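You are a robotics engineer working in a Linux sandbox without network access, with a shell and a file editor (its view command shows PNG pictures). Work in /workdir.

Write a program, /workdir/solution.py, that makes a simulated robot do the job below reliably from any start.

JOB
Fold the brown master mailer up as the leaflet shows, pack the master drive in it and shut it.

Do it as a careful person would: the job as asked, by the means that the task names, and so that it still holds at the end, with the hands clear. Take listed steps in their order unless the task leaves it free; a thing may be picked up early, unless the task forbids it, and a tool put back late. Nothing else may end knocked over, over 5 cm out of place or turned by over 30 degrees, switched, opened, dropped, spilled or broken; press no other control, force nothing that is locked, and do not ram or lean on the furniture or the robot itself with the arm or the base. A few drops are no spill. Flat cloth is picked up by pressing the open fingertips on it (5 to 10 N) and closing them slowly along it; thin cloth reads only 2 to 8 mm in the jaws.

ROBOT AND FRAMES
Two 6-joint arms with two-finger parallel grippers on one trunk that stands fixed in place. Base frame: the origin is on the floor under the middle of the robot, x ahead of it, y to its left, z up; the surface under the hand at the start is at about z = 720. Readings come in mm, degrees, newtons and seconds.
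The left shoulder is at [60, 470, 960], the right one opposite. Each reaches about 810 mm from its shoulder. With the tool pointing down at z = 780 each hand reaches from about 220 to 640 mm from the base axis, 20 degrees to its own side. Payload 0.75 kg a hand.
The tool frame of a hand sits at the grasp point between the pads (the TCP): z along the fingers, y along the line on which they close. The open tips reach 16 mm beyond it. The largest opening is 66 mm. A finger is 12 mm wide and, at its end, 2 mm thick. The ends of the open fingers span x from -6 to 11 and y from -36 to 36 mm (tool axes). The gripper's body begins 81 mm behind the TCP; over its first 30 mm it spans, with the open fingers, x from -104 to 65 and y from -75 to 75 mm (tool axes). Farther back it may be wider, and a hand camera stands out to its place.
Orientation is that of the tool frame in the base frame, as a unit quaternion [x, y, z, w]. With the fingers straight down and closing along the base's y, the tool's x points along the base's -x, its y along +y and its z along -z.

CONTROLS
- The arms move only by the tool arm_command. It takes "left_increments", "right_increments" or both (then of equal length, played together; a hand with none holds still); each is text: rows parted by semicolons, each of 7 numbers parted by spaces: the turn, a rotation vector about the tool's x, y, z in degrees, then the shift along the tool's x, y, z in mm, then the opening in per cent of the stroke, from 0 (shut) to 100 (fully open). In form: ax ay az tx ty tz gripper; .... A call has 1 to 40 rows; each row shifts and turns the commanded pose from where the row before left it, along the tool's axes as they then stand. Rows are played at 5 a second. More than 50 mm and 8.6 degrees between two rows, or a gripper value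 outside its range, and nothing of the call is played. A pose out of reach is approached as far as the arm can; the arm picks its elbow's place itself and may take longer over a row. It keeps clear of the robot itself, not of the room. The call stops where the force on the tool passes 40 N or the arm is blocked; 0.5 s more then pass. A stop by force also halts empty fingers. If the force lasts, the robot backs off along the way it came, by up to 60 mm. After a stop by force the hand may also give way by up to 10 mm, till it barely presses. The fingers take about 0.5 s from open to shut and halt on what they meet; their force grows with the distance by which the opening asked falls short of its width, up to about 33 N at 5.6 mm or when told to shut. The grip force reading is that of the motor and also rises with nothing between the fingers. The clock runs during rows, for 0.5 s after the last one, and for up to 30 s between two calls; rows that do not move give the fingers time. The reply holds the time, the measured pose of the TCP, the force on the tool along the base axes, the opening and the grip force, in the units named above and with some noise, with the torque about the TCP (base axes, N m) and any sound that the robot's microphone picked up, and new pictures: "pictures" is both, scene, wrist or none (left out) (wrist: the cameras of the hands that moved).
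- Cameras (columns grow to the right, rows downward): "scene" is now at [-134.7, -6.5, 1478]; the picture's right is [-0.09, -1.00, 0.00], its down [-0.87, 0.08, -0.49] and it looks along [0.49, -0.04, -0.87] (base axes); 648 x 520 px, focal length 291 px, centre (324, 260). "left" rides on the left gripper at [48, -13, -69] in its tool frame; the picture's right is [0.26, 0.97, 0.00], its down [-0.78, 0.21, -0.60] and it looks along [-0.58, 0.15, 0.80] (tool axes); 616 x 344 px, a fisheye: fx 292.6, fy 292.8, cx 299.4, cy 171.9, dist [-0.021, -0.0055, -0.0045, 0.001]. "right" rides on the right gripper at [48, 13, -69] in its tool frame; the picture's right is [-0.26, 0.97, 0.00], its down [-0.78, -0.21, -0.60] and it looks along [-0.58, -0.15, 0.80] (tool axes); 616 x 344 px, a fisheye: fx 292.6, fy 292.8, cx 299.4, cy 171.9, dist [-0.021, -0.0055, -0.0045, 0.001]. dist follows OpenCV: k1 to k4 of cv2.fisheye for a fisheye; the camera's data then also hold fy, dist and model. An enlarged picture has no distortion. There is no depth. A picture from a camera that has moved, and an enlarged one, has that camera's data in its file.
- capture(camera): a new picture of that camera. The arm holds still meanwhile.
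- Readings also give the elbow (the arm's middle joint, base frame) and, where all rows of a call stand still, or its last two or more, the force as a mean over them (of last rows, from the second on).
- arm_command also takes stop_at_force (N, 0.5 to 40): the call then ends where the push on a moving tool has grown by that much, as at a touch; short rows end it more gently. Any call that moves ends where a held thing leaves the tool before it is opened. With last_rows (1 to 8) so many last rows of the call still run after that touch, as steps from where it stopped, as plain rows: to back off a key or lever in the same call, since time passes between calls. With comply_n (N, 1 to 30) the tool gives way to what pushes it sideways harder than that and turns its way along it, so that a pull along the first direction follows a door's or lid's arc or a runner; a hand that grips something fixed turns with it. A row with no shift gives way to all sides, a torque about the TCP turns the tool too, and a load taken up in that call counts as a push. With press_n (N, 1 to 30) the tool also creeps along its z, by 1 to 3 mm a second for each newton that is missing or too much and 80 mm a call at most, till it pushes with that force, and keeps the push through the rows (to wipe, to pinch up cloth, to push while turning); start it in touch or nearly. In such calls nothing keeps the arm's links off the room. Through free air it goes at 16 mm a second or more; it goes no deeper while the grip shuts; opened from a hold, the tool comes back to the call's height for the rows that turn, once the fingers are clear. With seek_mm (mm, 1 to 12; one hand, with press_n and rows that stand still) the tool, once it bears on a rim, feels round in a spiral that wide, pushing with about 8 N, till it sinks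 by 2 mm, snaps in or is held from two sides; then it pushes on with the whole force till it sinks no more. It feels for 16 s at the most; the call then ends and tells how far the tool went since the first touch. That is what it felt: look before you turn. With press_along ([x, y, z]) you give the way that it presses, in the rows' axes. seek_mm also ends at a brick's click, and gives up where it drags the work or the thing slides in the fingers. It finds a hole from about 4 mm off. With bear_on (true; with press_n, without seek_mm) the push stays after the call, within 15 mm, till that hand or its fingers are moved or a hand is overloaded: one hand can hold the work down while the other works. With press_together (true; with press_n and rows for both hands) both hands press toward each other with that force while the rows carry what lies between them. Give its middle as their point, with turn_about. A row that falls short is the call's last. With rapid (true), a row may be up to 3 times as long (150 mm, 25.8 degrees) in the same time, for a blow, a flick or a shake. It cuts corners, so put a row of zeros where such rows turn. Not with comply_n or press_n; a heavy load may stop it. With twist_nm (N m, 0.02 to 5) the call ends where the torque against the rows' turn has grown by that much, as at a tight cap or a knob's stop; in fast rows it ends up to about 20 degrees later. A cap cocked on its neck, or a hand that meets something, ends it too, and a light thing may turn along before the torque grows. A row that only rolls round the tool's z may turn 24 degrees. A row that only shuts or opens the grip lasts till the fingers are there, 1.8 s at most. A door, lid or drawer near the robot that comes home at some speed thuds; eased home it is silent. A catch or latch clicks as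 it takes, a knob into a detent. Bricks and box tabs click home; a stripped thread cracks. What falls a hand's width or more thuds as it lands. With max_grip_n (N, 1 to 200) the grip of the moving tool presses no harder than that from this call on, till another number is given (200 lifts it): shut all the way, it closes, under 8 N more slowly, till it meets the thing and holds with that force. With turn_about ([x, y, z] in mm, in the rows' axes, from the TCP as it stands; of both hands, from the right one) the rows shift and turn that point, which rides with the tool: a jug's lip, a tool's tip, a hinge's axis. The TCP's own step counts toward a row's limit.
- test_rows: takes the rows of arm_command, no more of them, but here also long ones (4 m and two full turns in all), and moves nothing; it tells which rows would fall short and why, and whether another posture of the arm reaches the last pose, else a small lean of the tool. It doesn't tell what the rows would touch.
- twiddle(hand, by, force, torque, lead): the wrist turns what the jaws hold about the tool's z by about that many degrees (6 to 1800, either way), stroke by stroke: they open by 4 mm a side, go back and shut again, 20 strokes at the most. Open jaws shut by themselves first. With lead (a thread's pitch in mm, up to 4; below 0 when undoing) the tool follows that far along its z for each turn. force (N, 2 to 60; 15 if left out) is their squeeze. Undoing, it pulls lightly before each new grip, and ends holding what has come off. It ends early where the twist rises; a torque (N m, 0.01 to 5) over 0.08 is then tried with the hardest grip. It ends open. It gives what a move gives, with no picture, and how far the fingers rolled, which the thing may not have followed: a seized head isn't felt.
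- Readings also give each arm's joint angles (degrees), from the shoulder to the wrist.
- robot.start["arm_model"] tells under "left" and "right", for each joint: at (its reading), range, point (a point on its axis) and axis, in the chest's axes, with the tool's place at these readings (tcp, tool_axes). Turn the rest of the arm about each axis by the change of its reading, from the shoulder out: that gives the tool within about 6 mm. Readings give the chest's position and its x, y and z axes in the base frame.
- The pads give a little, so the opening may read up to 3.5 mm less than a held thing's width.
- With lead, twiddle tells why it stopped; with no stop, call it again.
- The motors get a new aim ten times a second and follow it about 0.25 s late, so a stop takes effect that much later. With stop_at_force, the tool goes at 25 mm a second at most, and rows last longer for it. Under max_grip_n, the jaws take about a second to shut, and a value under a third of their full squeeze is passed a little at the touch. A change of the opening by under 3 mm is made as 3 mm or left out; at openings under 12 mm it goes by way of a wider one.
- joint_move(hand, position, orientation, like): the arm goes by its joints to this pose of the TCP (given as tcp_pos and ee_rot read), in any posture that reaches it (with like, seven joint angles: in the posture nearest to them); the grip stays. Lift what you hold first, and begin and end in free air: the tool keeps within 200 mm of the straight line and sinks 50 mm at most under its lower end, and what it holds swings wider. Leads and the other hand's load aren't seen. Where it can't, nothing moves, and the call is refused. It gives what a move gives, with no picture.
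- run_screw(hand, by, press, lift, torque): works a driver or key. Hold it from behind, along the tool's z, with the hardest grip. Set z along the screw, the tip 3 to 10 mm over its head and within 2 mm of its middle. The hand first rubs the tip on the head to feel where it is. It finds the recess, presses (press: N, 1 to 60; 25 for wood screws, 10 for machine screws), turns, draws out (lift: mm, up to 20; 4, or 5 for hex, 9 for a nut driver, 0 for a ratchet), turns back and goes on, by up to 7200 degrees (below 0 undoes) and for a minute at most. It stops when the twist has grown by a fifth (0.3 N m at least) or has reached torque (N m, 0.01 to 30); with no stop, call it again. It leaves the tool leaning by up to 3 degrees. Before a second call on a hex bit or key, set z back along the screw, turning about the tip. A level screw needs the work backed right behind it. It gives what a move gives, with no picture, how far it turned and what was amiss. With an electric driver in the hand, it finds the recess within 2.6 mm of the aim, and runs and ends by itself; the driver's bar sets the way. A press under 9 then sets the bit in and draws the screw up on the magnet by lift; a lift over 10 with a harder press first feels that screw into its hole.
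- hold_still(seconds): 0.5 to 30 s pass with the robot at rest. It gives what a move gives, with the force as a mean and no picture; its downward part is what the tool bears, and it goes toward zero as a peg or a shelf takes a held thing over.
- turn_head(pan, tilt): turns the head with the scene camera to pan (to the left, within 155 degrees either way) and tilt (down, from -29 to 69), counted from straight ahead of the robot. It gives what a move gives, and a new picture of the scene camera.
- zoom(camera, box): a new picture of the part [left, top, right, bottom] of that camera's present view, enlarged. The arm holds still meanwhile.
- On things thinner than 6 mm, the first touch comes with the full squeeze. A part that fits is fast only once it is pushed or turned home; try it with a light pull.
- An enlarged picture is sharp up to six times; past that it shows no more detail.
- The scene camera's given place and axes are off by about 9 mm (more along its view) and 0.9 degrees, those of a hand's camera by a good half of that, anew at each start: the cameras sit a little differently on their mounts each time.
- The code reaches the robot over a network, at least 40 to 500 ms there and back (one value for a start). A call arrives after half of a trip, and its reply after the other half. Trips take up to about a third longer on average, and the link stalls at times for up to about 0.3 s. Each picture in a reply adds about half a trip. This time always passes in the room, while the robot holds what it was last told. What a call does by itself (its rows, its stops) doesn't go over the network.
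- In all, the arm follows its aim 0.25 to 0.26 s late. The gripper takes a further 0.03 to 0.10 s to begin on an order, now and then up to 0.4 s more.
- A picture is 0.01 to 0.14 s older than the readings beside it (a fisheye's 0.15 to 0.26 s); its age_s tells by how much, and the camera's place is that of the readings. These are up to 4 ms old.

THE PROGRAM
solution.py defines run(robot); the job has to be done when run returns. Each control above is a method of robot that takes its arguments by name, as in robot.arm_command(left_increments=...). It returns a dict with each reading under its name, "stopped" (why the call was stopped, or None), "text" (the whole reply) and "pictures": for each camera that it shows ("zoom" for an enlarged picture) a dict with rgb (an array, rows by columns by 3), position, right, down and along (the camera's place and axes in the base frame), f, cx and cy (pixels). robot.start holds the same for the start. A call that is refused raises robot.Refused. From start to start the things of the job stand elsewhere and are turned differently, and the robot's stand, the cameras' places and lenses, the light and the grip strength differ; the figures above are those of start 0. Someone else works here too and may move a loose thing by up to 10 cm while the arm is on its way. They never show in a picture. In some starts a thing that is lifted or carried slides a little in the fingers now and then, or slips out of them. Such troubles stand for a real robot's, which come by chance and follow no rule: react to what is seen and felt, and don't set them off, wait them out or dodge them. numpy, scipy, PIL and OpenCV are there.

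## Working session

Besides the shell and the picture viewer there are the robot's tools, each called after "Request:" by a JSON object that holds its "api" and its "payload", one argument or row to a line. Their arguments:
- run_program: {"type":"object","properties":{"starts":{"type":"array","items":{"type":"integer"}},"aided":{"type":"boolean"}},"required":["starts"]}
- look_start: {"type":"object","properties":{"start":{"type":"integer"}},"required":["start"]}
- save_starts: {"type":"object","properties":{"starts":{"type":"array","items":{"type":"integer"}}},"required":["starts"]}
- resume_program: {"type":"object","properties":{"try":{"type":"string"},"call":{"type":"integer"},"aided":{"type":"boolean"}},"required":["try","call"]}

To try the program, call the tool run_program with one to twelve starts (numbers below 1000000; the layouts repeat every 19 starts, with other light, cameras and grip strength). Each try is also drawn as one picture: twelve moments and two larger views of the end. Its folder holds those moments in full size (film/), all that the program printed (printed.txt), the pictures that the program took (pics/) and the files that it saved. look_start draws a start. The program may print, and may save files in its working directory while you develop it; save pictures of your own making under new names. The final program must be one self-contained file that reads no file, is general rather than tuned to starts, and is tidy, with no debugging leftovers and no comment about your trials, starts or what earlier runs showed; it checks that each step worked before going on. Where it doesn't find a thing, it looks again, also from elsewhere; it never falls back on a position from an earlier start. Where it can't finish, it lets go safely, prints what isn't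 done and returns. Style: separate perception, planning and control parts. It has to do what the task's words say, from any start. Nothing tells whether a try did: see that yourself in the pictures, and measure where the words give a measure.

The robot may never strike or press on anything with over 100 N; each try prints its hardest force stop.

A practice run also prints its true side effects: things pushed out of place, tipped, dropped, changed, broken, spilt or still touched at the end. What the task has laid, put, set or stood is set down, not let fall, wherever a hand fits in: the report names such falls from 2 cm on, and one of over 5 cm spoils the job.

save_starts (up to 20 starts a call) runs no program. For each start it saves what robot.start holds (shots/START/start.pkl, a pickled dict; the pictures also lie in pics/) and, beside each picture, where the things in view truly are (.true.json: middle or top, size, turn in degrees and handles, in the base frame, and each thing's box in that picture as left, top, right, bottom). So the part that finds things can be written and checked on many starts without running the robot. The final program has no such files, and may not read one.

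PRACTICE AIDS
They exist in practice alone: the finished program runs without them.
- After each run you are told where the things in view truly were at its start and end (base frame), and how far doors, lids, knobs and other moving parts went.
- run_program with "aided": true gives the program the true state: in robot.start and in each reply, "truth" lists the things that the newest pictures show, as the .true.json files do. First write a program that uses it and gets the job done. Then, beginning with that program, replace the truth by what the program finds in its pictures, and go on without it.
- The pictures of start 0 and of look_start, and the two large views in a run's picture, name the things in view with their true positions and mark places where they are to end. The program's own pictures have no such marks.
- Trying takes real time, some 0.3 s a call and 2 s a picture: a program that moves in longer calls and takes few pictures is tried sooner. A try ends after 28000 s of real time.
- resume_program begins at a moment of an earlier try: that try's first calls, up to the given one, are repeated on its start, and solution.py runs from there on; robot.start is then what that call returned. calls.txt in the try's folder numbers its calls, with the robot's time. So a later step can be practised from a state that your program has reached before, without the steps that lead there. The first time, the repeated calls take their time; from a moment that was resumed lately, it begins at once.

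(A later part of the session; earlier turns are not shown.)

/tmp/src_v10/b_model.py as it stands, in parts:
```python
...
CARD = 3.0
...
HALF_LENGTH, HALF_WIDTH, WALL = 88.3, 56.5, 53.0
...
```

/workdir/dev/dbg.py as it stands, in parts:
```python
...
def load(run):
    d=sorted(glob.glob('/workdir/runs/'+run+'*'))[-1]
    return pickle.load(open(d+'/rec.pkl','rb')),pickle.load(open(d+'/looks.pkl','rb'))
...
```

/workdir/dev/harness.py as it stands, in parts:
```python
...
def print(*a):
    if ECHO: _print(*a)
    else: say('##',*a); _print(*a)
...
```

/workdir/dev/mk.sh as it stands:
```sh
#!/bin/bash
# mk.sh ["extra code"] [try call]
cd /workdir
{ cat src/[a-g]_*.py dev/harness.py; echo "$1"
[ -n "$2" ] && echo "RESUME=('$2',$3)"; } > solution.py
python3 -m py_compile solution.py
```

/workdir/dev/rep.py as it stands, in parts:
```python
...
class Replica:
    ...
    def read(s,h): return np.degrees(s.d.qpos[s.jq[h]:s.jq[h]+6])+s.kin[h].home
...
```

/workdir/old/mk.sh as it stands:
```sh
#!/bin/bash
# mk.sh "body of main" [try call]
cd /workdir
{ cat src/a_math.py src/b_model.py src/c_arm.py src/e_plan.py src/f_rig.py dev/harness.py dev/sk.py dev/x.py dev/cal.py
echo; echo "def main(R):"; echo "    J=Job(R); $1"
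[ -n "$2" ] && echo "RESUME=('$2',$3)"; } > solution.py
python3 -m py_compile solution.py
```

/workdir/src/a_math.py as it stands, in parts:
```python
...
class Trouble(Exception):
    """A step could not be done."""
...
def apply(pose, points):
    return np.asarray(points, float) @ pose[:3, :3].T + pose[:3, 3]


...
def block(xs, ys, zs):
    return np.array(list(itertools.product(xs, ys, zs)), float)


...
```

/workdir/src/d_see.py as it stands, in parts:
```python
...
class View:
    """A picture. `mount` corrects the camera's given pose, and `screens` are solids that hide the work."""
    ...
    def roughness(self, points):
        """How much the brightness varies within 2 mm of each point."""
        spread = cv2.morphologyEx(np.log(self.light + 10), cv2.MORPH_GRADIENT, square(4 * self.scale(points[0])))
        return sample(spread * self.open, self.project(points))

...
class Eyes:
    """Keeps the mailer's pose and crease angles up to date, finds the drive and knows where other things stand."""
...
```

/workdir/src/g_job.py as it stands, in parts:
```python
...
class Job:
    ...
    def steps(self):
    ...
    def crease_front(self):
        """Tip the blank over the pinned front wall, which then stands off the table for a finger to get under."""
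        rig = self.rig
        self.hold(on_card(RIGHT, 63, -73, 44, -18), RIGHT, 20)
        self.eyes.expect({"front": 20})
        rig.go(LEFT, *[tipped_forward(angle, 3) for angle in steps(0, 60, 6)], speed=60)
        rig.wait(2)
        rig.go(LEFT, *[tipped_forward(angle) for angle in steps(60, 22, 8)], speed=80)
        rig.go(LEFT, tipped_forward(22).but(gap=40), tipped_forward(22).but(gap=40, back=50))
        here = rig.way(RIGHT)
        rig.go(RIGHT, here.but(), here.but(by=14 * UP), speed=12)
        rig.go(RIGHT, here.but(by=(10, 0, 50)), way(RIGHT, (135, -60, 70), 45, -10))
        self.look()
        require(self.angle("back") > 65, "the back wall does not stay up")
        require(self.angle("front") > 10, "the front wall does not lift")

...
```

```bash
cd /workdir; cat > /tmp/fa.py <<'E'
_loc=Eyes.locate; NF=[0]
def _l(s):
    _loc(s); NF[0]+=1
    if NF[0]==1: raise Trouble('injected')
Eyes.locate=_l
E
dev/mk.sh "$(cat /tmp/fa.py)" 059_start3019 234
```

```text
(no output)
```

Request:
{"api": "resume_program", "payload": {
  "try": "059_start3019",
  "call": 234,
  "aided": true
}}

```text
start 3019: the program ran to its end; ended at 702 s after 39 calls; force stops 0; side effects: none; picture: runs/063_start3019/film.png
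truly, at the start (base frame, mm): brown master mailer middle [249.0, 205.0, 721.0], turned -124.0 degrees; master drive middle [384.0, -76.0, 730.0], turned -141.0 degrees; brown master mailer inside top [252.0, 203.0, 723.0], turned -124.0 degrees; brown master mailer right lid wing middle [333.0, 33.0, 721.0], turned to 0.0 degrees (shut 90.0, open 0.0); brown master mailer right back ear middle [256.0, 69.0, 721.0], turned to 0.0 degrees (shut 90.0, open 0.0); brown master mailer right wall top middle [168.0, 85.0, 721.0], turned to 0.0 degrees (shut 90.0, open 0.0); brown master mailer right outer wall middle [185.0, 109.0, 721.0], turned to -0.0 degrees (shut 90.0, open 0.0); brown master mailer right inner wall middle [152.0, 60.0, 721.0], turned to 0.0 degrees (shut 90.0, open 0.0); brown master mailer lid middle [386.0, 114.0, 721.0], turned to -0.0 degrees (shut 90.0, open 0.0); brown master mailer back wall middle [318.0, 159.0, 721.0], turned to -0.0 degrees (shut 90.0, open 0.0); brown master mailer tuck flap middle [450.0, 71.0, 721.0], turned to -0.0 degrees (shut 90.0, open 0.0); brown master mailer left inner wall middle [345.0, 350.0, 721.0], turned to 0.0 degrees (shut 90.0, open 0.0); brown master mailer left wall top middle [329.0, 326.0, 721.0], turned to 0.0 degrees (shut 90.0, open 0.0); brown master mailer left front ear middle [242.0, 342.0, 721.0], turned to -0.0 degrees (shut 90.0, open 0.0); brown master mailer left outer wall middle [313.0, 301.0, 721.0], turned to -0.0 degrees (shut 90.0, open 0.0); brown master mailer left lid wing middle [440.0, 193.0, 721.0], turned to 0.0 degrees (shut 90.0, open 0.0)
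truly, at the end (base frame, mm): brown master mailer middle [350.0, 44.0, 721.0], turned -88.0 degrees; master drive middle [355.0, 41.0, 733.0], turned -88.0 degrees; brown master mailer inside top [354.0, 44.0, 723.0], turned -88.0 degrees; microphone grille middle [220.0, -295.0, 753.0], turned -90.0 degrees; microphone sleeve middle [400.0, -295.0, 768.0], turned -90.0 degrees; microphone capsule middle [310.0, -295.0, 745.0], turned -90.0 degrees; brown master mailer left wall top middle [346.0, 129.0, 775.0], turned to 80.3 degrees (shut 90.0, open 0.0); valve microphone chassis middle [330.0, -435.0, 796.0], turned -90.0 degrees; brown master mailer left outer wall middle [346.0, 132.0, 748.0], turned to 89.6 degrees (shut 90.0, open 0.0); brown master mailer left front ear middle [314.0, 127.0, 747.0], turned to 89.5 degrees (shut 90.0, open 0.0); brown master mailer right wall top middle [354.0, -41.0, 775.0], turned to 80.9 degrees (shut 90.0, open 0.0); brown master mailer left inner wall middle [347.0, 125.0, 750.0], turned to 98.8 degrees (shut 90.0, open 0.0); brown master mailer left lid wing middle [347.0, 118.0, 753.0], turned to 98.8 degrees (shut 90.0, open 0.0); brown master mailer right front ear middle [322.0, -43.0, 747.0], turned to 89.5 degrees (shut 90.0, open 0.0); brown master mailer right outer wall middle [354.0, -45.0, 748.0], turned to 89.5 degrees (shut 90.0, open 0.0); brown master mailer right inner wall middle [353.0, -38.0, 750.0], turned to 98.2 degrees (shut 90.0, open 0.0)
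truly, parts that move: brown master mailer right lid wing turns from 90 (shut) to 0 (open) degrees: 0 at the start, 0 to 98.9 on the way, 98.7 at the end; brown master mailer right back ear turns from 90 (shut) to 0 (open) degrees: 0 at the start, 0 to 89.5 on the way, 89.5 at the end; brown master mailer right wall top turns from 90 (shut) to 0 (open) degrees: 0 at the start, 0 to 80.9 on the way, 80.9 at the end; brown master mailer right outer wall turns from 90 (shut) to 0 (open) degrees: -0 at the start, -0 to 89.5 on the way, 89.5 at the end; brown master mailer right inner wall turns from 90 (shut) to 0 (open) degrees: 0 at the start, 0 to 98.2 on the way, 98.2 at the end; brown master mailer lid turns from 90 (shut) to 0 (open) degrees: -0 at the start, -40.7 to 91.3 on the way, 91.3 at the end; brown master mailer back wall turns from 90 (shut) to 0 (open) degrees: -0 at the start, -0 to 91.4 on the way, 91.1 at the end; brown master mailer tuck flap turns from 90 (shut) to 0 (open) degrees: -0 at the start, -0 to 106.4 on the way, 88.2 at the end
shutting the lid: injected
The mailer is folded, packed and shut.
```

```bash
cd /workdir; awk '/^235 /,0' runs/063_start3019/out.txt | cut -c1-220
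```

```text
235 609 shut (340 50 -91) B=91 lid=48 tuck=84 |r 2 -46 104 e 0 -3 2 F 5 -1 0 o58 
236 613 shut |l -169 75 91 e 2 0 1 F 1 3 -1 o0 
   see 237 sh 1.00 d(0.4 4.3 0.6) lid 46/48 tuck 93/84
## shutting the lid: injected
238 615 draw_back |l -169 75 91 e 2 0 1 F 1 3 -1 o0 
239 617 draw_back |l -204 90 125 e 0 1 1 F 0 0 2 o0 
240 618 rise |l -204 90 150 e 0 1 -0 F 0 0 2 o0 
241 622 withdraw |l -269 -36 240 e 0 0 0 F -1 -3 -0 o66 
242 624 draw_back lid=46 tuck=82 |r 3 -47 106 e 0 -4 4 F -1 0 -1 o66 
243 625 draw_back (329 45 -94) lid=21 tuck=68 |r 20 -33 147 e 1 -4 -1 F 4 -3 1 o66 
244 628 rise (329 43 -95) lid=16 |r 164 -19 151 e -1 -4 1 F 2 -2 1 o66 
245 631 withdraw |r 304 3 241 e 0 -4 1 F 2 -2 1 o66 
   see 246 sh 0.98 d(-0.3 5.0 0.6) lid 15/16 tuck 74/68
247 633 withdraw |l -275 -44 240 e 0 -1 0 F 0 -3 1 o66 |r 304 3 240 e 1 -4 0 F 2 -3 0 o66 
248 637 steady |l -145 -41 126 e 0 -3 1 F 0 0 -0 o39 |r 190 -26 130 e 0 -3 -0 F 1 0 -1 o0 
   see 249 sh 0.97 d(-0.4 4.9 0.6) 
250 642 steady (329 39 -95) |l -87 -2 37 e 2 0 0 F 2 2 -9 o8 
   see 251 sh 0.99 d(-0.5 4.7 0.5) 
252 644 slide (352 45 -91) |l -87 -2 38 e 1 -2 1 F 2 2 -3 o8 
253 645 slide |l -87 -2 38 e 1 -2 1 F 3 3 -9 o8 
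254 648 let_go (353 45 -91) |l -146 -36 126 e 2 1 1 F -3 -2 2 o36 
255 653 withdraw |l -274 -46 244 e 1 0 4 F 0 -1 1 o66 |r 304 -41 245 e -1 -1 5 F 0 0 1 o66 
   see 256 sh 0.99 d(0.1 4.5 0.6) B 94/91 lid 11/16
257 658 shut |r 131 -37 188 e -2 -2 1 F -2 2 0 o47 
   see 258 sh 0.99 d(-0.0 4.5 0.6) B 94/91 lid 12/16
259 660 shut |r 2 -3 179 e 0 -6 2 F -5 5 0 o47 
260 664 shut lid=50 tuck=79 |r 2 -49 104 e 0 -3 2 F 4 -3 -1 o56 
261 668 shut |l -170 74 90 e 1 0 0 F 2 3 -1 o0 
   see 262 sh 0.99 d(0.8 4.4 0.8) lid 45/50 tuck 93/79
263 672 shut |l 1 86 10 e 1 1 -0 F 0 1 -0 o0 
264 674 shut |l -1 75 2 e -1 2 -1 F 1 1 -18 o0 
265 678 shut (359 43 -87) lid=72 tuck=106 |r 1 -44 57 e 4 4 -2 F 1 2 -4 o45 
266 683 shut (350 43 -88) lid=91 tuck=88 F=89 |r 4 0 54 e 5 1 -5 F -8 4 -13 o66 
267 687 hold (350 44 -87) 
268 689 shut |r 0 1 67 e 1 2 4 F 1 -1 2 o66 
269 693 shut |l -165 85 113 e 2 2 0 F -1 -5 3 o0 |r 168 -14 148 e -1 -6 -0 F 3 -3 1 o66 
270 697 withdraw |l -278 -26 241 e 0 1 1 F -1 -3 -1 o66 |r 303 -57 239 e 1 -3 -1 F 3 -3 1 o66 
271 701 hold 
   see 272 sh 1.00 d(1.1 4.4 0.5) lid 85/91 tuck 90/88 lw 92/99 rw 92/99
   even True [0.14, 0.13]
## The mailer is folded, packed and shut.
```

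```bash
cd /workdir; cat > /tmp/fb.py <<'E'
_ol=on_lid; NF=[0]
def on_lid(*a,**k):
    NF[0]+=1
    if NF[0]==1: raise Trouble('injected')
    return _ol(*a,**k)
E
dev/mk.sh "$(cat /tmp/fb.py)" 059_start3019 234
```

```text
(no output)
```

Request:
{"api": "resume_program", "payload": {
  "try": "059_start3019",
  "call": 234,
  "aided": true
}}

```text
start 3019: the program ran to its end; ended at 693 s after 32 calls; force stops 0; side effects: none; picture: runs/064_start3019/film.png
truly, at the start (base frame, mm): brown master mailer middle [249.0, 205.0, 721.0], turned -124.0 degrees; master drive middle [384.0, -76.0, 730.0], turned -141.0 degrees; brown master mailer inside top [252.0, 203.0, 723.0], turned -124.0 degrees; brown master mailer right lid wing middle [333.0, 33.0, 721.0], turned to 0.0 degrees (shut 90.0, open 0.0); brown master mailer right back ear middle [256.0, 69.0, 721.0], turned to 0.0 degrees (shut 90.0, open 0.0); brown master mailer right wall top middle [168.0, 85.0, 721.0], turned to 0.0 degrees (shut 90.0, open 0.0); brown master mailer right outer wall middle [185.0, 109.0, 721.0], turned to -0.0 degrees (shut 90.0, open 0.0); brown master mailer right inner wall middle [152.0, 60.0, 721.0], turned to 0.0 degrees (shut 90.0, open 0.0); brown master mailer lid middle [386.0, 114.0, 721.0], turned to -0.0 degrees (shut 90.0, open 0.0); brown master mailer back wall middle [318.0, 159.0, 721.0], turned to -0.0 degrees (shut 90.0, open 0.0); brown master mailer tuck flap middle [450.0, 71.0, 721.0], turned to -0.0 degrees (shut 90.0, open 0.0); brown master mailer left inner wall middle [345.0, 350.0, 721.0], turned to 0.0 degrees (shut 90.0, open 0.0); brown master mailer left wall top middle [329.0, 326.0, 721.0], turned to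 0.0 degrees (shut 90.0, open 0.0); brown master mailer left front ear middle [242.0, 342.0, 721.0], turned to -0.0 degrees (shut 90.0, open 0.0); brown master mailer left outer wall middle [313.0, 301.0, 721.0], turned to -0.0 degrees (shut 90.0, open 0.0); brown master mailer left lid wing middle [440.0, 193.0, 721.0], turned to 0.0 degrees (shut 90.0, open 0.0)
truly, at the end (base frame, mm): brown master mailer middle [334.0, 48.0, 721.0], turned -87.0 degrees; master drive middle [339.0, 44.0, 733.0], turned -88.0 degrees; brown master mailer inside top [338.0, 48.0, 723.0], turned -87.0 degrees; microphone grille middle [220.0, -295.0, 753.0], turned -90.0 degrees; microphone sleeve middle [400.0, -295.0, 768.0], turned -90.0 degrees; microphone capsule middle [310.0, -295.0, 745.0], turned -90.0 degrees; brown master mailer left wall top middle [330.0, 133.0, 775.0], turned to 79.9 degrees (shut 90.0, open 0.0); valve microphone chassis middle [330.0, -435.0, 796.0], turned -90.0 degrees; brown master mailer left outer wall middle [330.0, 136.0, 748.0], turned to 89.6 degrees (shut 90.0, open 0.0); brown master mailer left front ear middle [298.0, 131.0, 747.0], turned to 89.5 degrees (shut 90.0, open 0.0); brown master mailer left inner wall middle [330.0, 129.0, 750.0], turned to 99.2 degrees (shut 90.0, open 0.0); brown master mailer left lid wing middle [331.0, 122.0, 753.0], turned to 98.9 degrees (shut 90.0, open 0.0); brown master mailer right wall top middle [338.0, -37.0, 775.0], turned to 80.9 degrees (shut 90.0, open 0.0); brown master mailer right outer wall middle [338.0, -41.0, 748.0], turned to 89.5 degrees (shut 90.0, open 0.0); brown master mailer right front ear middle [306.0, -39.0, 747.0], turned to 89.5 degrees (shut 90.0, open 0.0); brown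 master mailer right inner wall middle [338.0, -34.0, 750.0], turned to 98.2 degrees (shut 90.0, open 0.0)
truly, parts that move: brown master mailer right lid wing turns from 90 (shut) to 0 (open) degrees: 0 at the start, 0 to 98.9 on the way, 98.8 at the end; brown master mailer right back ear turns from 90 (shut) to 0 (open) degrees: 0 at the start, 0 to 89.5 on the way, 89.5 at the end; brown master mailer right wall top turns from 90 (shut) to 0 (open) degrees: 0 at the start, 0 to 80.9 on the way, 80.9 at the end; brown master mailer right outer wall turns from 90 (shut) to 0 (open) degrees: -0 at the start, -0 to 89.5 on the way, 89.5 at the end; brown master mailer right inner wall turns from 90 (shut) to 0 (open) degrees: 0 at the start, 0 to 98.2 on the way, 98.2 at the end; brown master mailer lid turns from 90 (shut) to 0 (open) degrees: -0 at the start, -40.7 to 91.4 on the way, 91.4 at the end; brown master mailer back wall turns from 90 (shut) to 0 (open) degrees: -0 at the start, -0 to 91.4 on the way, 91 at the end; brown master mailer tuck flap turns from 90 (shut) to 0 (open) degrees: -0 at the start, -0 to 108.4 on the way, 88.1 at the end
shutting the lid: injected
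The mailer is folded, packed and shut.
```

```bash
cd /workdir; awk '/^235 /,0' runs/064_start3019/out.txt | cut -c1-220
```

```text
235 609 shut (340 51 -91) B=91 lid=48 tuck=83 |r 2 -46 105 e 0 -3 3 F 3 0 -0 o58 
236 614 shut (340 50 -91) |l -169 76 91 e 2 0 1 F 1 3 -1 o0 
   see 237 sh 0.99 d(0.8 4.4 0.5) lid 46/48 tuck 93/84
238 617 shut |l 2 86 9 e 1 1 -1 F 1 3 -3 o0 
239 620 shut |l 1 76 2 e 1 3 -1 F 3 0 -18 o0 
240 624 shut (347 48 -87) lid=71 tuck=108 |r 1 -44 58 e 4 5 -1 F 2 2 -4 o44 
## shutting the lid: injected
241 626 draw_back |l 3 69 2 e 1 3 -1 F 0 -1 -1 o0 
242 628 draw_back (347 47 -87) |l -31 83 36 e -1 0 -2 F -3 -4 4 o0 
243 630 rise |l -129 89 149 e -1 1 -1 F -2 -4 2 o0 
244 634 withdraw lid=72 tuck=106 |l -274 -24 242 e 0 -1 2 F -1 -3 -0 o66 
245 636 draw_back tuck=102 |r -1 -51 56 e 2 -2 -4 F 1 0 -1 o66 
246 638 draw_back |r 13 -72 101 e 0 -2 -1 F 4 -1 2 o66 
247 640 rise |r 164 -82 148 e 0 -5 -2 F 3 -1 1 o66 
248 644 withdraw (347 48 -87) |r 303 -54 243 e -2 -2 3 F 0 0 2 o66 
   see 249 sh 0.99 d(1.4 4.5 0.6) lid 86/72 tuck 90/102 lw 92/99 rw 92/99
250 649 shut (347 47 -87) |r 133 -62 171 e -1 -1 -0 F -3 1 -1 o50 
   see 251 sh 1.00 d(1.7 4.5 0.6) lid 82/72
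252 651 shut |r 4 -27 161 e 0 -5 0 F -3 4 -0 o50 
253 655 shut |r 4 -51 100 e 1 -5 -2 F 6 -4 2 o59 
254 660 shut |l -167 77 92 e 2 2 2 F 1 3 -1 o0 
   see 255 sh 0.98 d(1.4 4.6 0.7) lid 46/72 tuck 93/102
256 663 shut |l 2 84 11 e 2 -1 1 F 2 3 -2 o0 
257 665 shut |l -1 74 2 e -1 1 -1 F 4 1 -18 o0 
258 670 shut lid=88 tuck=91 |r 11 -29 58 e 8 13 -1 F 0 -1 -4 o43 
259 674 shut (334 47 -87) lid=91 tuck=88 F=89 |r 8 7 54 e 6 -3 -5 F -6 3 -10 o64 
260 678 hold (334 48 -87) 
261 680 shut |r 3 10 65 e 0 1 2 F 0 -1 3 o64 
262 684 shut |l -167 86 113 e 2 2 -0 F 0 -4 2 o0 |r 171 9 146 e -1 -2 -2 F 2 -3 1 o64 
263 688 withdraw |l -275 -12 240 e -2 0 0 F -1 -2 -1 o66 |r 307 -42 241 e 1 -3 1 F 1 -4 -0 o64 
264 692 hold 
   see 265 sh 0.99 d(2.1 4.6 0.6) lid 84/91 tuck 90/88 lw 92/99 rw 92/99
   even True [0.18, 0.08]
## The mailer is folded, packed and shut.
```

```bash
cd /workdir; cat /tmp/fw.py; cat /tmp/ends.py; cat /tmp/mont.py; ls runs/064_start3019/ runs/064_start3019/pics | head -40
```

```text
import sys,json,glob
src=''.join(open(f).read() for f in sorted(glob.glob('/workdir/src/[a-g]_*.py'))); exec(src)
np.set_printoptions(precision=2,suppress=True,linewidth=200)
def pic(f):
    d=json.load(open(f[:-4]+'.json')); d['rgb']=cv2.imread(f)[...,::-1].copy(); return d
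class Fake:
    def __init__(s,d): s.d=d; s.queue=[]
    def turn_head(s,**k): return {'pictures':{'scene':pic(sorted(glob.glob(s.d+'/pics/*_scene.png'))[1])}}
    def zoom(s,**k):
        n=s.queue.pop(0) if len(s.queue)>1 else s.queue[0]
        return {'pictures':{'zoom':pic(s.d+'/pics/%03d_zoom.png'%n)}}
def eyes_for(d):
    R=Fake(d); e=Eyes(R,lambda:[]); R.queue=[int(f[-12:-9]) for f in sorted(glob.glob(d+'/pics/*_zoom.png'))[:2]]; e.survey(); return R,e
if __name__=='__main__':
    ims=[]
    for d,n in (('runs/053_start2007',120),('runs/053_start2007',145),('runs/053_start2013',120)):
        R,e=eyes_for(d); R.queue=[n]
        e.angles.update({'back':85,'front':22}); e.pose=on_table(384,70,-90)
        e.expect({"front": 87, (EAR[FRONT], LEFT): -9, (EAR[FRONT], RIGHT): -9})
        e.look(); print(e.pose[:2,3],yaw_of(e.pose),{k:round(v) for k,v in e.angles.items() if v})
        A=steps(-21,120,3)
        print(np.array([e.view.roughness(apply(e.pose@panel_pose('front',{'front':a}),CUT_EDGES['front'])).mean() for a in A]))
        im=pic(d+'/pics/%03d_zoom.png'%n)['rgb'][...,::-1].copy()
        e.measure_by_edge('front'); print(e.angles['front'])
        for a,c in ((e.angles['front'],(0,0,255)),(92,(0,255,0))):
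            for p in e.view.project(apply(e.pose@panel_pose('front',{'front':a}),CUT_EDGES['front']))[::3]: cv2.circle(im,tuple(p.round().astype(int)),1,c,-1)
        ims.append(im)
    cv2.imwrite('/tmp/m.png',np.hstack(ims))
import sys,glob,os
from PIL import Image,ImageDraw
runs=sorted(glob.glob('runs/%s_*'%sys.argv[1]))
W,H=324,260
im=Image.new('RGB',(W*4,H*((len(runs)+1)//2)))
for i,r in enumerate(runs):
    p=sorted(glob.glob(r+'/pics/*_zoom.png'))
    for k,f in enumerate((p[-4],p[-1])):
        t=Image.open(f).convert('RGB').resize((W,H),Image.LANCZOS)
        ImageDraw.Draw(t).text((4,4),r.split('start')[1]+(' packed' if k==0 else ' end'),fill=(255,255,0))
        im.paste(t,(((i%2)*2+k)*W,(i//2)*H))
im.save('/tmp/ends.png')
import sys,cv2,numpy as np,glob
d=sys.argv[1]; ns=sys.argv[2:]
ims=[]
for n in ns:
    f=glob.glob(f"{d}/pics/{int(n):03d}_*.png")[0]
    im=cv2.resize(cv2.imread(f),(486,390)); cv2.putText(im,n,(5,25),0,0.8,(0,255,255),2); ims.append(im)
while len(ims)%4: ims.append(np.zeros_like(ims[0]))
cv2.imwrite('/tmp/m.png',np.vstack([np.hstack(ims[i:i+4]) for i in range(0,len(ims),4)]))
runs/064_start3019/:
calls.txt
film
film.png
looks.pkl
out.txt
pics
printed.txt
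rec.pkl
solution.py

runs/064_start3019/pics:
284_zoom.json
284_zoom.png
297_zoom.json
297_zoom.png
299_zoom.json
299_zoom.png
303_zoom.json
303_zoom.png
314_zoom.json
314_zoom.png
315_zoom.json
315_zoom.png
```

```bash
cd /workdir; cat > /tmp/te.py <<'E'
import sys,glob,pickle
src=''.join(open(f).read() for f in sorted(glob.glob('/workdir/src/[a-g]_*.py'))); exec(src)
d='runs/064_start3019'
log=pickle.load(open(d+'/rec.pkl','rb')); L=pickle.load(open(d+'/looks.pkl','rb'))
ims=[]
for l in L:
    if l['i'] in (249,251,265):
        p=log[l['i']][2]['pictures']['zoom']; v=View(p,l['mount'],l['screens']); pose=l['out'][0]
        strips=[apply(pose, block(steps(u - 4, u + 4, 2), steps(-42, 42, 1), [WALL + CARD])) for u in (-64, 64)]
        print(l['i'],l['A'].get('lid'),[v.roughness(s).reshape(5,-1).mean(0).max() for s in strips])
        ims.append(p['rgb'][...,::-1])
cv2.imwrite('/tmp/m.png',np.hstack(ims))
E
python3 /tmp/te.py
```

```text
249 71.8 [np.float32(0.39500153), np.float32(0.40232268)]
251 71.8 [np.float32(0.39441758), np.float32(0.52139604)]
265 91.4 [np.float32(0.17910688), np.float32(0.079572715)]
```

View /tmp/m.png

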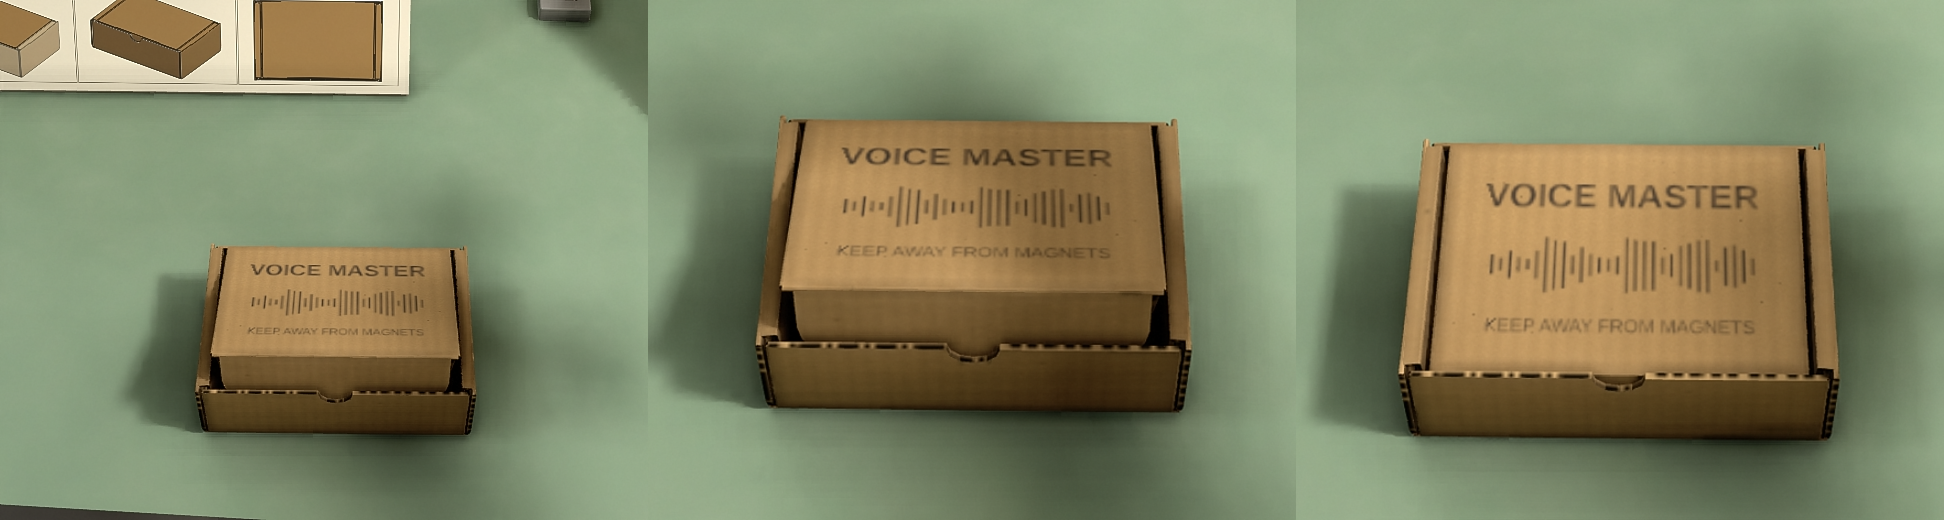

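```bash
cd /workdir; for r in runs/056_* runs/059_*; do echo $r; grep -E "crease_front|^[0-9]+ [0-9]+ hold" $r/out.txt | awk '/crease_front/{c++} c<=3' | tail -6 | cut -c1-170; done; sed -n 95,104p runs/058_start3012/calls.txt 2>/dev/null | cut -c1-200 || true; ls runs | grep 3012
```

```text
runs/056_start181
98 207 hold (386 135 -91) rbe=-15 |r 70 -75 20 e 4 0 -1 F -2 2 -1 o0 
99 210 hold |r 67 -76 2 e 1 -1 -1 F -1 1 -23 o0 
100 215 crease_front (348 138 -89 t54) F=54 B=78 ro=4 rt=-8 ri=-6 |l -90 -16 159 e -5 4 -3 F 4 -5 10 o2 
101 217 hold (347 138 -89 t55) rt=-6 
102 220 crease_front (378 135 -91 t21) F=21 B=80 rt=-1 ri=-1 |l -90 39 126 e -4 2 -2 F 3 3 -2 o2 
103 223 crease_front |l -133 36 141 e 0 1 -2 F -1 -3 3 o40 
runs/056_start183
75 157 hold (378 105 -92) rbe=-21 |r 66 -66 21 e 3 1 -0 F -2 1 -2 o0 
76 160 hold lid=-6 |r 64 -65 3 e 0 1 -0 F 0 0 -24 o0 
77 165 crease_front (341 108 -90 t52) B=81 lid=-7 ro=5 rt=-7 ri=-5 F=52 |l -92 -9 156 e -5 5 -5 F 1 -5 8 o2 
78 168 hold (340 108 -90 t53) 
79 171 crease_front (371 106 -92 t19) rt=-1 ri=-1 F=19 |l -92 46 124 e -4 2 -4 F 2 1 -1 o2 
80 172 crease_front (371 105 -92 t19) |l -136 43 141 e 0 2 -2 F 0 -2 3 o40 
runs/056_start186
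97 210 hold rbe=-19 |r 70 -74 22 e 0 -2 1 F -2 2 -1 o0 
98 213 hold (381 142 -90) lid=-6 |r 69 -73 2 e -1 -2 -1 F -5 2 -26 o0 
99 218 crease_front (341 143 -88 t55) F=55 ro=4 rt=-8 ri=-6 B=78 |l -83 -7 158 e -4 4 -3 F 3 -5 8 o2 
100 221 hold rt=-7 
101 224 crease_front (372 143 -89 t21) F=22 rt=-1 ri=-1 B=80 |l -82 46 126 e -4 1 -1 F 3 2 -1 o2 
102 226 crease_front |l -125 45 143 e 0 1 0 F 0 -3 3 o40 
runs/056_start190
97 190 hold |r 58 -75 19 e 0 -1 -3 F -1 0 -2 o0 
98 193 hold (380 31 -90 t1) B=89 lid=-6 |r 57 -73 1 e -2 2 -2 F 2 0 -21 o0 
99 198 crease_front (342 32 -88 t55) B=81 lid=-8 ro=4 rt=-11 ri=-8 F=54 |l -95 -11 155 e -3 5 -6 F -1 -5 8 o2 
100 200 hold (341 32 -87 t55) ro=0 rt=-5 ri=-4 
101 203 crease_front (372 31 -90 t22) ro=4 rt=-1 ri=-1 F=22 |l -95 42 126 e -4 2 -2 F 2 3 -3 o2 
102 206 crease_front (372 31 -90 t21) |l -139 40 140 e 1 1 -3 F -1 -3 3 o40 
runs/059_start3012
98 209 hold (387 139 -91 t1) rbe=-19 |r 70 -76 21 e 2 -1 -1 F -2 1 -1 o0 
99 212 hold lid=-7 |r 69 -75 3 e 0 0 -0 F -4 2 -27 o0 
100 217 crease_front (349 141 -89 t54) F=53 B=79 ro=5 rt=-6 ri=-5 |l -89 -15 157 e -9 7 -5 F 7 -5 8 o2 
101 220 hold 
102 223 crease_front (379 139 -92 t22) F=22 rt=-1 ri=-1 |l -90 36 127 e -6 1 -1 F 3 3 -1 o2 
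103 225 crease_front (379 139 -92 t21) |l -131 33 142 e -1 0 -1 F -1 -3 3 o40 
runs/059_start3016
89 181 hold rbe=-18 |r 67 -69 21 e 3 -1 -1 F -2 1 -2 o0 
90 184 hold (378 40 -90) |r 66 -67 2 e 2 1 -1 F -2 2 -23 o0 
91 188 crease_front (341 41 -87 t53) F=53 B=81 lid=-7 lw=-1 rt=-8 ri=-6 ro=4 |l -89 -8 158 e -4 4 -4 F -2 -6 7 o2 
92 191 hold (340 41 -87 t54) 
93 194 crease_front (370 41 -89 t19) F=19 lid=-5 rt=-1 ri=-1 |l -89 49 125 e -4 3 -2 F 4 3 -2 o2 
94 196 crease_front (371 41 -89 t19) |l -133 46 142 e 0 1 -1 F -1 -2 3 o40 
runs/059_start3019
97 207 hold (380 136 -91 t1) rbe=-19 |r 67 -70 20 e 3 -1 -2 F -2 0 -3 o0 
98 209 hold lid=-6 |r 66 -69 3 e 1 0 -1 F -3 0 -22 o0 
99 214 crease_front (339 139 -90 t57) B=78 ro=4 rt=-10 ri=-8 F=56 |l -93 -6 156 e -7 6 -5 F 3 -6 7 o2 
100 217 hold (339 139 -89 t57) rt=-8 
101 220 crease_front (371 137 -91 t23) B=80 rt=-1 ri=-1 F=23 |l -92 46 126 e -5 1 -2 F 1 2 -2 o2 
102 222 crease_front |l -135 42 141 e 0 0 -2 F 1 -2 4 o40 
95 205.5 s arm_command
96 208.0 s arm_command
97 208.2 s zoom
98 209.6 s arm_command
99 212.2 s arm_command
100 215.3 s arm_command
101 216.2 s joint_move
102 218.1 s arm_command
103 219.8 s arm_command
104 220.7 s arm_command
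058_start3012
059_start3012
```

```bash
cd /workdir; cat > /tmp/hf.py <<'E'
import pickle,glob,numpy as np
np.set_printoptions(precision=0,suppress=True,linewidth=200)
for d in sorted(glob.glob('runs/056_*')+glob.glob('runs/059_*')):
    log=pickle.load(open(d+'/rec.pkl','rb'))
    out=[]
    for i,(n,kw,r) in enumerate(log):
        for h in ('left','right'):
            if h+'_wrist_force' in r:
                f=np.linalg.norm(r[h+'_wrist_force'])
                if f>26: out.append('%d%s:%.0f'%(i,h[0],f))
    print(d,' '.join(out))
E
python3 /tmp/hf.py; cat runs/058_start3012/printed.txt runs/058_start3019/printed.txt
```

```text
runs/056_start181 50l:27 100r:31 101r:28
runs/056_start183 50r:26 52r:27 53r:29 54r:30 56r:31 69r:31 70r:27 71r:32 72r:28 78r:28 89r:29 91r:28 92r:28
runs/056_start186 92l:26 98r:27 99r:31 100r:28
runs/056_start190 75r:27 76r:27 78r:26 81r:27 91r:29 93r:30 94r:28 99r:31 111r:28 112r:26 113r:27 114r:27
runs/059_start3012 76r:27 77r:27 79r:26 99r:27 100r:35 101r:31 102r:27 103r:27
runs/059_start3016 67r:26 75r:26 76r:26 86r:27 93r:26 94r:28 104l:26
runs/059_start3019 75r:27 76r:26 78r:27 83r:27 91r:28 93r:27 99r:30 100r:28 109r:26 241r:27 242r:27
raising the back wall: a move was stopped (stopped in row 12 (right hand): the force on the tool passed its limit at 43 N (the readings are from after the stop); the commanded pose is now the measured one)
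packing the drive: the drive has moved
The mailer is folded, packed and shut.
laying the blank out: a move was stopped (stopped in row 13 (left hand): the force on the tool passed its limit at 40 N (the readings are from after the stop); the commanded pose is now the measured one)
The mailer is folded, packed and shut.
```

```bash
cd /workdir; cp -r src /tmp/src_v11; sed -i 's/self.hold(on_card(RIGHT, 63, -73, 44, -18), RIGHT, 20)/self.hold(on_card(RIGHT, 63, -73, 44, -18), RIGHT, 16)/' src/g_job.py; dev/mk.sh "LAST=3" 059_start3012 97; awk '/^86 /,/^108 /' runs/059_start3012/out.txt | cut -c1-200
```

```text
86 169 back_wall B=47 lw=31 lid=3 |l -87 103 70 e -3 0 -1 F 2 1 2 o2 
87 172 unhold (315 116 -92) |r 70 -24 22 e 2 -1 -1 F 3 -1 3 o0 
   see 88 sh 0.96 d(5.7 -2.7 0.3) B 49/47 lid 5/3 lw 34/31
89 175 slide (386 142 -90) B=46 |l -88 104 70 e -2 -1 -1 F 0 3 -2 o2 |r 68 -23 23 e 1 0 -1 F -3 1 -2 o0 
   see 90 sh 0.92 d(5.4 -2.2 0.3) B 50/46
91 179 hold (386 143 -90) |r 115 -88 19 e 2 0 -2 F 2 -2 4 o0 
92 182 hold (387 143 -90) |r 113 -89 3 e 0 -1 -1 F -2 1 -23 o0 
93 189 crease_back (379 142 -90) lbe=-10 lw=-34 lid=24 |l -86 -9 48 e -6 8 8 F 9 6 -22 o2 
94 197 hold (378 142 -90) lbe=-40 lid=14 
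95 205 crease_back (388 142 -90 t1) B=89 lbe=-19 lw=1 lid=-5 |l -89 56 87 e -5 3 1 F 2 -3 2 o2 
96 208 unhold (387 138 -91 t1) B=90 |r 112 -86 21 e 2 0 -2 F 3 -1 4 o0 
   see 97 sh 0.91 d(5.4 -2.0 0.2) B 93/90 lid -7/-6 lbe -17/-19 lw 1/1 rbe -19/0
98 209 hold (387 139 -91 t1) rbe=-19 |r 70 -76 21 e 2 -1 -1 F -2 1 -1 o0 
99 212 hold lid=-7 |r 69 -75 3 e 0 0 -0 F -4 2 -27 o0 
100 217 crease_front (349 141 -89 t54) F=53 B=79 ro=5 rt=-6 ri=-5 |l -89 -15 157 e -9 7 -5 F 7 -5 8 o2 
101 220 hold 
102 223 crease_front (379 139 -92 t22) F=22 rt=-1 ri=-1 |l -90 36 127 e -6 1 -1 F 3 3 -1 o2 
103 225 crease_front (379 139 -92 t21) |l -131 33 142 e -1 0 -1 F -1 -3 3 o40 
104 228 crease_front (387 138 -92) ro=1 |r 72 -75 15 e 3 0 -3 F 2 0 3 o0 
105 230 crease_front |r 143 -58 68 e 2 2 -2 F 3 -1 3 o0 
   see 106 sh 0.91 d(5.6 -2.2 0.3) F 18/21
107 235 front_wall |l -95 -54 130 e 0 -2 0 F -2 -4 0 o66 |r 141 -21 68 e 1 2 -1 F -1 2 -2 o0 
   see 108 sh 0.87 d(5.8 -2.3 0.3) 
109 237 hold |r 118 7 20 e 2 0 -1 F -2 2 -1 o0 
110 239 hold (388 138 -92) rt=0 |r 116 8 2 e 0 1 -2 F 0 1 -24 o0 
   see 111 sh 0.88 d(5.6 -2.4 0.4) 
112 243 front_wall |l 68 -125 5 e -2 -3 -0 F 3 1 -2 o66 
113 248 front_wall (390 138 -92) F=141 rfe=-7 lfe=-6 |l 78 -33 30 e 8 -5 6 F 4 10 -20 o47 
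114 256 hold F=147 rfe=-24 lfe=-24 
115 260 front_wall F=86 rfe=-10 lfe=-10 |l 72 -78 100 e 2 -1 1 F 0 1 2 o66 
116 262 unhold |r 118 7 21 e 3 1 -2 F 3 -3 3 o0 
117 264 front_wall |l -100 -81 130 e -1 -2 1 F -3 -3 1 o66 
   see 118 sh 0.93 d(5.6 -2.5 0.4) F 82/86 lfe -9/-10 rfe -10/-10
   edge F 85.5 86.5
119 271 steady |l -184 -36 130 e 0 -3 0 F -1 0 -0 o0 |r 96 -68 113 e 0 1 1 F 1 1 2 o41 
   see 120 sh 0.96 d(6.0 -2.8 0.5) 
121 275 steady (387 138 -93) F=90 |r 48 -59 30 e 1 -2 -4 F -2 1 -8 o2 
   see 122 sh 0.96 d(5.7 -2.8 0.3) 
   edge lfe -3.0 -9.7
123 278 ears (387 138 -92) |l -108 -95 30 e -2 -3 -0 F 1 1 -2 o0 
124 283 ears (389 136 -94) B=81 lfe=159 |l -53 -43 30 e -8 5 0 F 5 -3 -2 o0 
125 286 ears lw=-1 lfe=84 |l -160 -11 85 e -4 -3 -0 F 0 1 2 o0 
   see 126 sh 0.98 d(5.5 -2.3 0.3) B 82/80 lfe 85/84
   edge lfe 90.0 83.7
127 288 ears |l -107 94 32 e 0 -2 2 F 0 2 -2 o0 
128 294 ears (387 138 -93) B=73 lbe=165 |l -45 44 31 e -3 2 1 F 2 3 -1 o0 
129 297 ears lbe=86 |l -153 0 86 e 0 -2 1 F 0 1 3 o0 
   see 130 sh 0.96 d(5.8 -2.5 0.4) B 76/73 lbe 86/86
131 300 let_go F=87 |r 99 -67 112 e 2 -1 0 F 4 -2 1 o36 
132 306 steady |l -84 -72 113 e 0 -2 1 F -2 -3 2 o41 |r 199 -33 129 e 3 -1 -1 F 2 -2 1 o0 
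   see 133 sh 0.96 d(5.9 -2.5 0.3) 
134 311 steady (387 138 -92) F=89 |l -35 -62 35 e -1 -3 1 F 0 -1 -6 o2 
   see 135 sh 0.94 d(5.7 -2.6 0.4) 
   edge rfe -6.0 -9.6
136 313 ears |r 120 -92 29 e 2 -1 -1 F -2 1 -3 o0 
137 319 ears rfe=172 |r 57 -46 29 e 1 -3 -1 F -3 0 -2 o0 
138 322 ears rfe=91 |r 170 1 83 e 4 1 -2 F 3 -2 3 o0 
   see 139 sh 0.95 d(6.1 -2.5 0.4) B 75/74 rfe 85/91
   edge rfe 94.5 90.8
140 324 ears |r 117 98 30 e 0 0 0 F -3 3 -1 o0 
141 330 ears B=67 rbe=162 |r 64 52 30 e 8 13 0 F -3 3 -3 o0 
142 333 ears rbe=84 |r 169 0 84 e 3 2 -1 F 2 -3 3 o0 
   see 143 sh 0.95 d(6.3 -2.4 0.5) B 69/67 rbe 106/84
144 335 right_back_wall B=70 |r 102 123 82 e 1 -3 -2 F -2 4 -2 o0 
145 338 right_back_wall (387 138 -92 t1) B=92 rw=2 lid=-5 |r 105 68 107 e 3 2 -2 F 4 -4 2 o0 
146 339 right_back_wall (387 138 -92) B=89 |r 176 97 101 e 1 4 -2 F 2 -4 2 o0 
   see 147 sh 0.96 d(5.7 -2.5 0.4) B 90/89
148 342 raise_side |r 216 -10 7 e 2 -1 -2 F -1 2 -2 o0 
149 344 get_under_flap (388 141 -92 t10) lo=6 lt=2 li=2 |l -39 -62 46 e -1 -2 1 F -2 -4 2 o2 
150 345 get_under_flap (389 142 -92 t10) |r 193 -11 8 e 3 1 -1 F -3 3 -2 o0 
151 347 get_under_flap (388 141 -92) lo=1 ro=14 rt=8 ri=7 |l -35 -61 35 e -4 -2 1 F 5 4 -10 o2 |r 189 -10 14 e 3 2 -2 F 0 -1 4 o0 
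152 356 raise_side (389 141 -91) B=86 rbe=89 ro=88 rt=69 ri=12 |r 53 -15 67 e -3 -2 5 F 5 -3 -1 o65 
153 360 side_wall rt=99 ri=25 |r 99 -15 35 e 0 -2 -0 F -5 2 -4 o41 
154 362 slide (382 56 -90) rfe=89 rt=97 ri=23 |l -35 -63 35 e -2 -1 1 F 3 1 -2 o2 |r 98 -15 37 e 0 0 2 F 5 -2 0 o41 
155 363 slide |l -35 -63 35 e -1 -1 1 F 5 2 -11 o2 
156 367 seat_tabs (379 51 -89) rbe=94 rfe=94 ro=91 rt=79 ri=87 |r 86 -15 35 e -7 -3 5 F -5 3 -5 o17 
157 370 seat_tabs (381 51 -89) rbe=90 rfe=90 rt=86 ri=94 |r 90 -14 34 e -4 0 4 F -6 4 -5 o13 heard: click, click
158 374 seat_tabs (381 51 -90) B=88 lid=-6 |r 195 -36 129 e 2 0 -1 F 2 -3 1 o0 
   see 159 sh 0.95 d(3.6 -2.1 0.3) ro 89/90 rt 81/85 ri 90/94
160 378 let_go |l -90 -73 113 e -3 -2 1 F -4 -2 3 o36 
161 382 steady |l -186 -35 132 e 0 -2 2 F -2 -2 2 o0 |r 95 -68 112 e 1 0 0 F -3 2 -1 o40 
   see 162 sh 0.95 d(4.1 -2.4 0.4) 
163 387 steady (378 51 -90) |r 47 -58 32 e 2 -3 -2 F 0 0 -7 o2 
   see 164 sh 0.97 d(4.2 -2.1 0.3) 
165 389 raise_side (378 52 -90) |l -207 -14 10 e -2 -3 1 F 0 2 -1 o0 
166 391 get_under_flap (379 46 -90 t10) |r 49 -58 43 e 2 -1 -2 F 1 -3 2 o2 
167 392 get_under_flap (381 44 -90 t10) |l -186 -15 9 e -4 -1 0 F 3 1 -3 o0 
168 394 get_under_flap (382 50 -90) lo=18 lt=9 li=8 |l -176 -16 15 e -3 -2 -1 F 0 -2 4 o0 |r 47 -58 32 e 3 1 -2 F -2 1 -4 o2 
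169 403 raise_side lbe=89 lo=88 lt=76 li=12 lfe=89 |l -40 -19 66 e 4 -4 4 F -1 -1 -2 o64 
170 406 side_wall lo=90 lt=99 li=23 |l -87 -19 36 e 1 -4 1 F 3 2 -4 o43 
171 410 seat_tabs (379 52 -91) lbe=93 lt=75 li=94 lfe=94 |l -77 -19 36 e 9 -6 6 F 3 3 -5 o16 
172 413 seat_tabs (381 52 -91) lbe=90 lt=87 lfe=90 |l -80 -19 34 e 6 -4 4 F 5 2 -6 o13 heard: click, click
173 418 seat_tabs (380 52 -91) |l -184 -40 131 e 0 -2 1 F 0 -1 -1 o0 
   see 174 sh 0.98 d(4.6 -2.4 0.6) lo 90/90 lt 81/85 li 90/94
175 424 wing |l -151 63 177 e 0 -2 1 F 1 3 -0 o66 
176 427 wing B=90 lw=1 |l -95 57 122 e 0 -3 -1 F 1 1 -1 o2 
177 436 wing (381 52 -91) lw=108 |l -65 35 125 e 2 -5 0 F 3 3 1 o2 
178 442 wing (380 52 -90) lw=58 |l -155 64 178 e 1 -3 2 F 1 4 -0 o56 
   see 179 sh 0.98 d(4.3 -2.0 0.6) lw 59/58
180 444 wing |l -117 53 125 e 1 -4 2 F 0 -1 -2 o56 
181 446 wing (382 51 -92) lw=140 lid=-10 |l -57 56 124 e -5 1 1 F 4 2 -2 o22 
182 449 wing lw=172 lid=-5 |l -55 56 124 e -3 1 1 F 4 3 -1 o5 
183 452 hold 
184 455 wing lw=99 lid=-9 |l -147 53 150 e -2 -2 1 F -2 -4 1 o54 
   see 185 sh 0.98 d(4.4 -1.8 0.5) lw 100/99
186 458 let_go (382 51 -91) |r 98 -70 111 e 2 -2 -1 F 3 -1 1 o36 
187 466 steady |l -140 -46 125 e 0 -2 0 F -3 -3 1 o39 |r 196 -32 130 e 1 -2 0 F 2 -2 1 o0 
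   see 188 sh 0.88 d(4.3 -2.0 0.3) 
189 471 steady (382 53 -92) lt=85 li=95 |l -77 -11 38 e 1 -3 1 F 3 2 -6 o8 
   see 190 sh 0.96 d(3.9 -2.0 0.2) 
191 473 slide (363 50 -89) |l -77 -11 38 e 0 -3 1 F -3 -2 2 o8 
192 474 slide (362 50 -89) |l -77 -11 37 e -2 -5 0 F -2 0 -0 o8 
   see 193 sh 0.95 d(4.1 -2.0 0.3) 
194 480 wing (361 51 -89) |r 160 70 176 e 1 0 1 F -2 4 -0 o66 
195 484 wing rw=0 lid=-6 |r 103 64 124 e 1 1 2 F -1 0 -1 o2 
196 492 wing rw=108 |r 74 42 127 e 0 -1 2 F -5 3 1 o2 
197 499 wing (360 50 -89) rw=58 |r 164 73 176 e 1 1 1 F -1 2 1 o56 
   see 198 sh 0.98 d(3.8 -2.2 -0.0) rw 58/58
199 500 wing |r 126 58 122 e 0 -2 -1 F 0 0 -2 o56 
200 503 wing (368 56 -87 t1) rw=123 lid=-9 |r 73 57 122 e 9 8 -1 F -7 3 -0 o24 
201 509 wing (367 56 -88 t1) rw=172 lid=-5 |r 73 60 122 e 8 9 -1 F -5 1 1 o4 
202 512 hold (367 57 -88 t1) 
203 516 wing (364 54 -88) rw=102 lid=-7 |r 157 57 150 e 2 2 1 F 2 -4 2 o54 
   see 204 sh 0.98 d(3.3 -2.4 0.0) rw 96/102
205 518 tuck (364 53 -88) |r 94 71 231 e -1 1 2 F -3 4 1 o66 
206 522 tuck (363 53 -88) lid=-5 |r 17 67 178 e 2 1 -6 F 2 -2 -4 o2 
207 526 tuck (362 52 -89) B=87 lid=-72 tuck=115 |r 15 154 92 e 3 3 3 F 1 -2 -4 o2 
208 530 hold 
209 534 tuck (364 53 -88) B=89 lid=-43 tuck=67 |r 41 103 200 e 2 1 -0 F 4 -4 1 o40 
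210 536 tuck |r 149 73 222 e 0 0 1 F 3 -3 1 o40 
   see 211 sh 0.96 d(3.5 -2.1 0.2) lid -45/-43 tuck 71/67
212 540 let_go (363 52 -89) |l -134 -46 127 e 1 -1 2 F -3 0 2 o36 
213 546 withdraw |l -269 -50 245 e 1 -1 5 F -1 0 2 o66 |r 311 -57 240 e 0 1 0 F 1 -3 -1 o65 
   see 214 sh 0.96 d(4.4 -2.0 0.5) 
   drive None ([495.0, -122.0, 730.0], 89.0, 0)
   drive 494.0 -124.2 89 ([495.0, -122.0, 730.0], 89.0, 0)
   drive 494.0 -124.2 89 ([495.0, -122.0, 730.0], 89.0, 0)
220 554 carry_drive (363 51 -89) |r 180 129 117 e 3 2 1 F -2 3 -1 o65 
221 555 carry_drive |r 180 126 49 e 2 -1 -2 F 0 1 -1 o65 
   drive 494.0 -124.2 89 ([495.0, -122.0, 730.0], 89.0, 0)
223 557 grip_drive |r 178 128 5 e 0 0 -1 F -2 3 -2 o65 
224 559 grip_drive |r 177 129 6 e -1 2 -0 F -2 4 -2 o49 
225 561 carry |r 163 -7 21 e 1 -1 -2 F 2 -2 4 o49 
   see 226 sh 0.93 d(4.7 -2.2 0.5) 
227 565 carry |r 8 -1 24 e 3 0 -2 F -1 -1 -0 o49 
228 568 set_down (366 55 -89) |r 9 -1 10 e 0 3 1 F -1 1 -8 o49 
229 571 set_down |r 11 2 116 e 3 5 2 F 1 0 2 o50 
230 576 withdraw |r 315 -58 240 e 1 1 0 F 1 -3 -1 o66 
   see 231 sh 0.95 d(4.3 -2.2 0.4) 
   drive 364.8 44.8 -89 ([367.0, 49.0, 733.0], -89.0, 0)
233 582 shut |r 137 104 176 e 0 3 2 F -1 2 -1 o0 
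   see 234 sh 0.94 d(4.2 -2.0 0.3) lid -45/-42
235 585 shut |r 8 138 163 e 1 -1 -0 F -4 5 1 o0 
236 593 shut (360 57 -89) B=91 lt=84 lid=49 tuck=94 |r 8 -49 104 e 1 -2 2 F 4 -3 0 o59 
237 597 shut |l -163 72 91 e 1 -2 1 F 1 3 -1 o0 
   see 238 sh 0.95 d(5.1 -2.2 0.6) lid 35/49 tuck 91/92
239 600 shut tuck=92 |l 5 74 12 e 1 -4 2 F 2 3 -2 o0 
240 603 shut |l 6 63 4 e 1 -3 1 F 6 6 -21 o0 
241 607 shut (366 55 -86) lid=73 tuck=115 |r 7 -50 55 e 6 5 -4 F 1 2 -3 o44 
242 611 shut (356 55 -86) lid=91 tuck=88 |r 9 -3 55 e 6 3 -4 F -4 2 -9 o64 
243 616 hold 
244 617 shut |r 6 -3 65 e 3 3 2 F 2 -1 2 o64 
245 621 shut |l -165 77 115 e -1 -1 2 F -2 -3 3 o0 |r 174 -13 149 e 2 0 1 F 3 -3 1 o64 
246 625 withdraw |l -268 -31 242 e 0 -2 2 F -1 -3 -1 o66 |r 313 -67 241 e 2 0 1 F 2 -3 0 o64 
247 629 hold 
   see 248 sh 0.98 d(4.3 -2.5 0.3) lid 86/91 tuck 90/88 lw 92/99 rw 92/102
   even True [0.14, 0.1]
## The mailer is folded, packed and shut.
```

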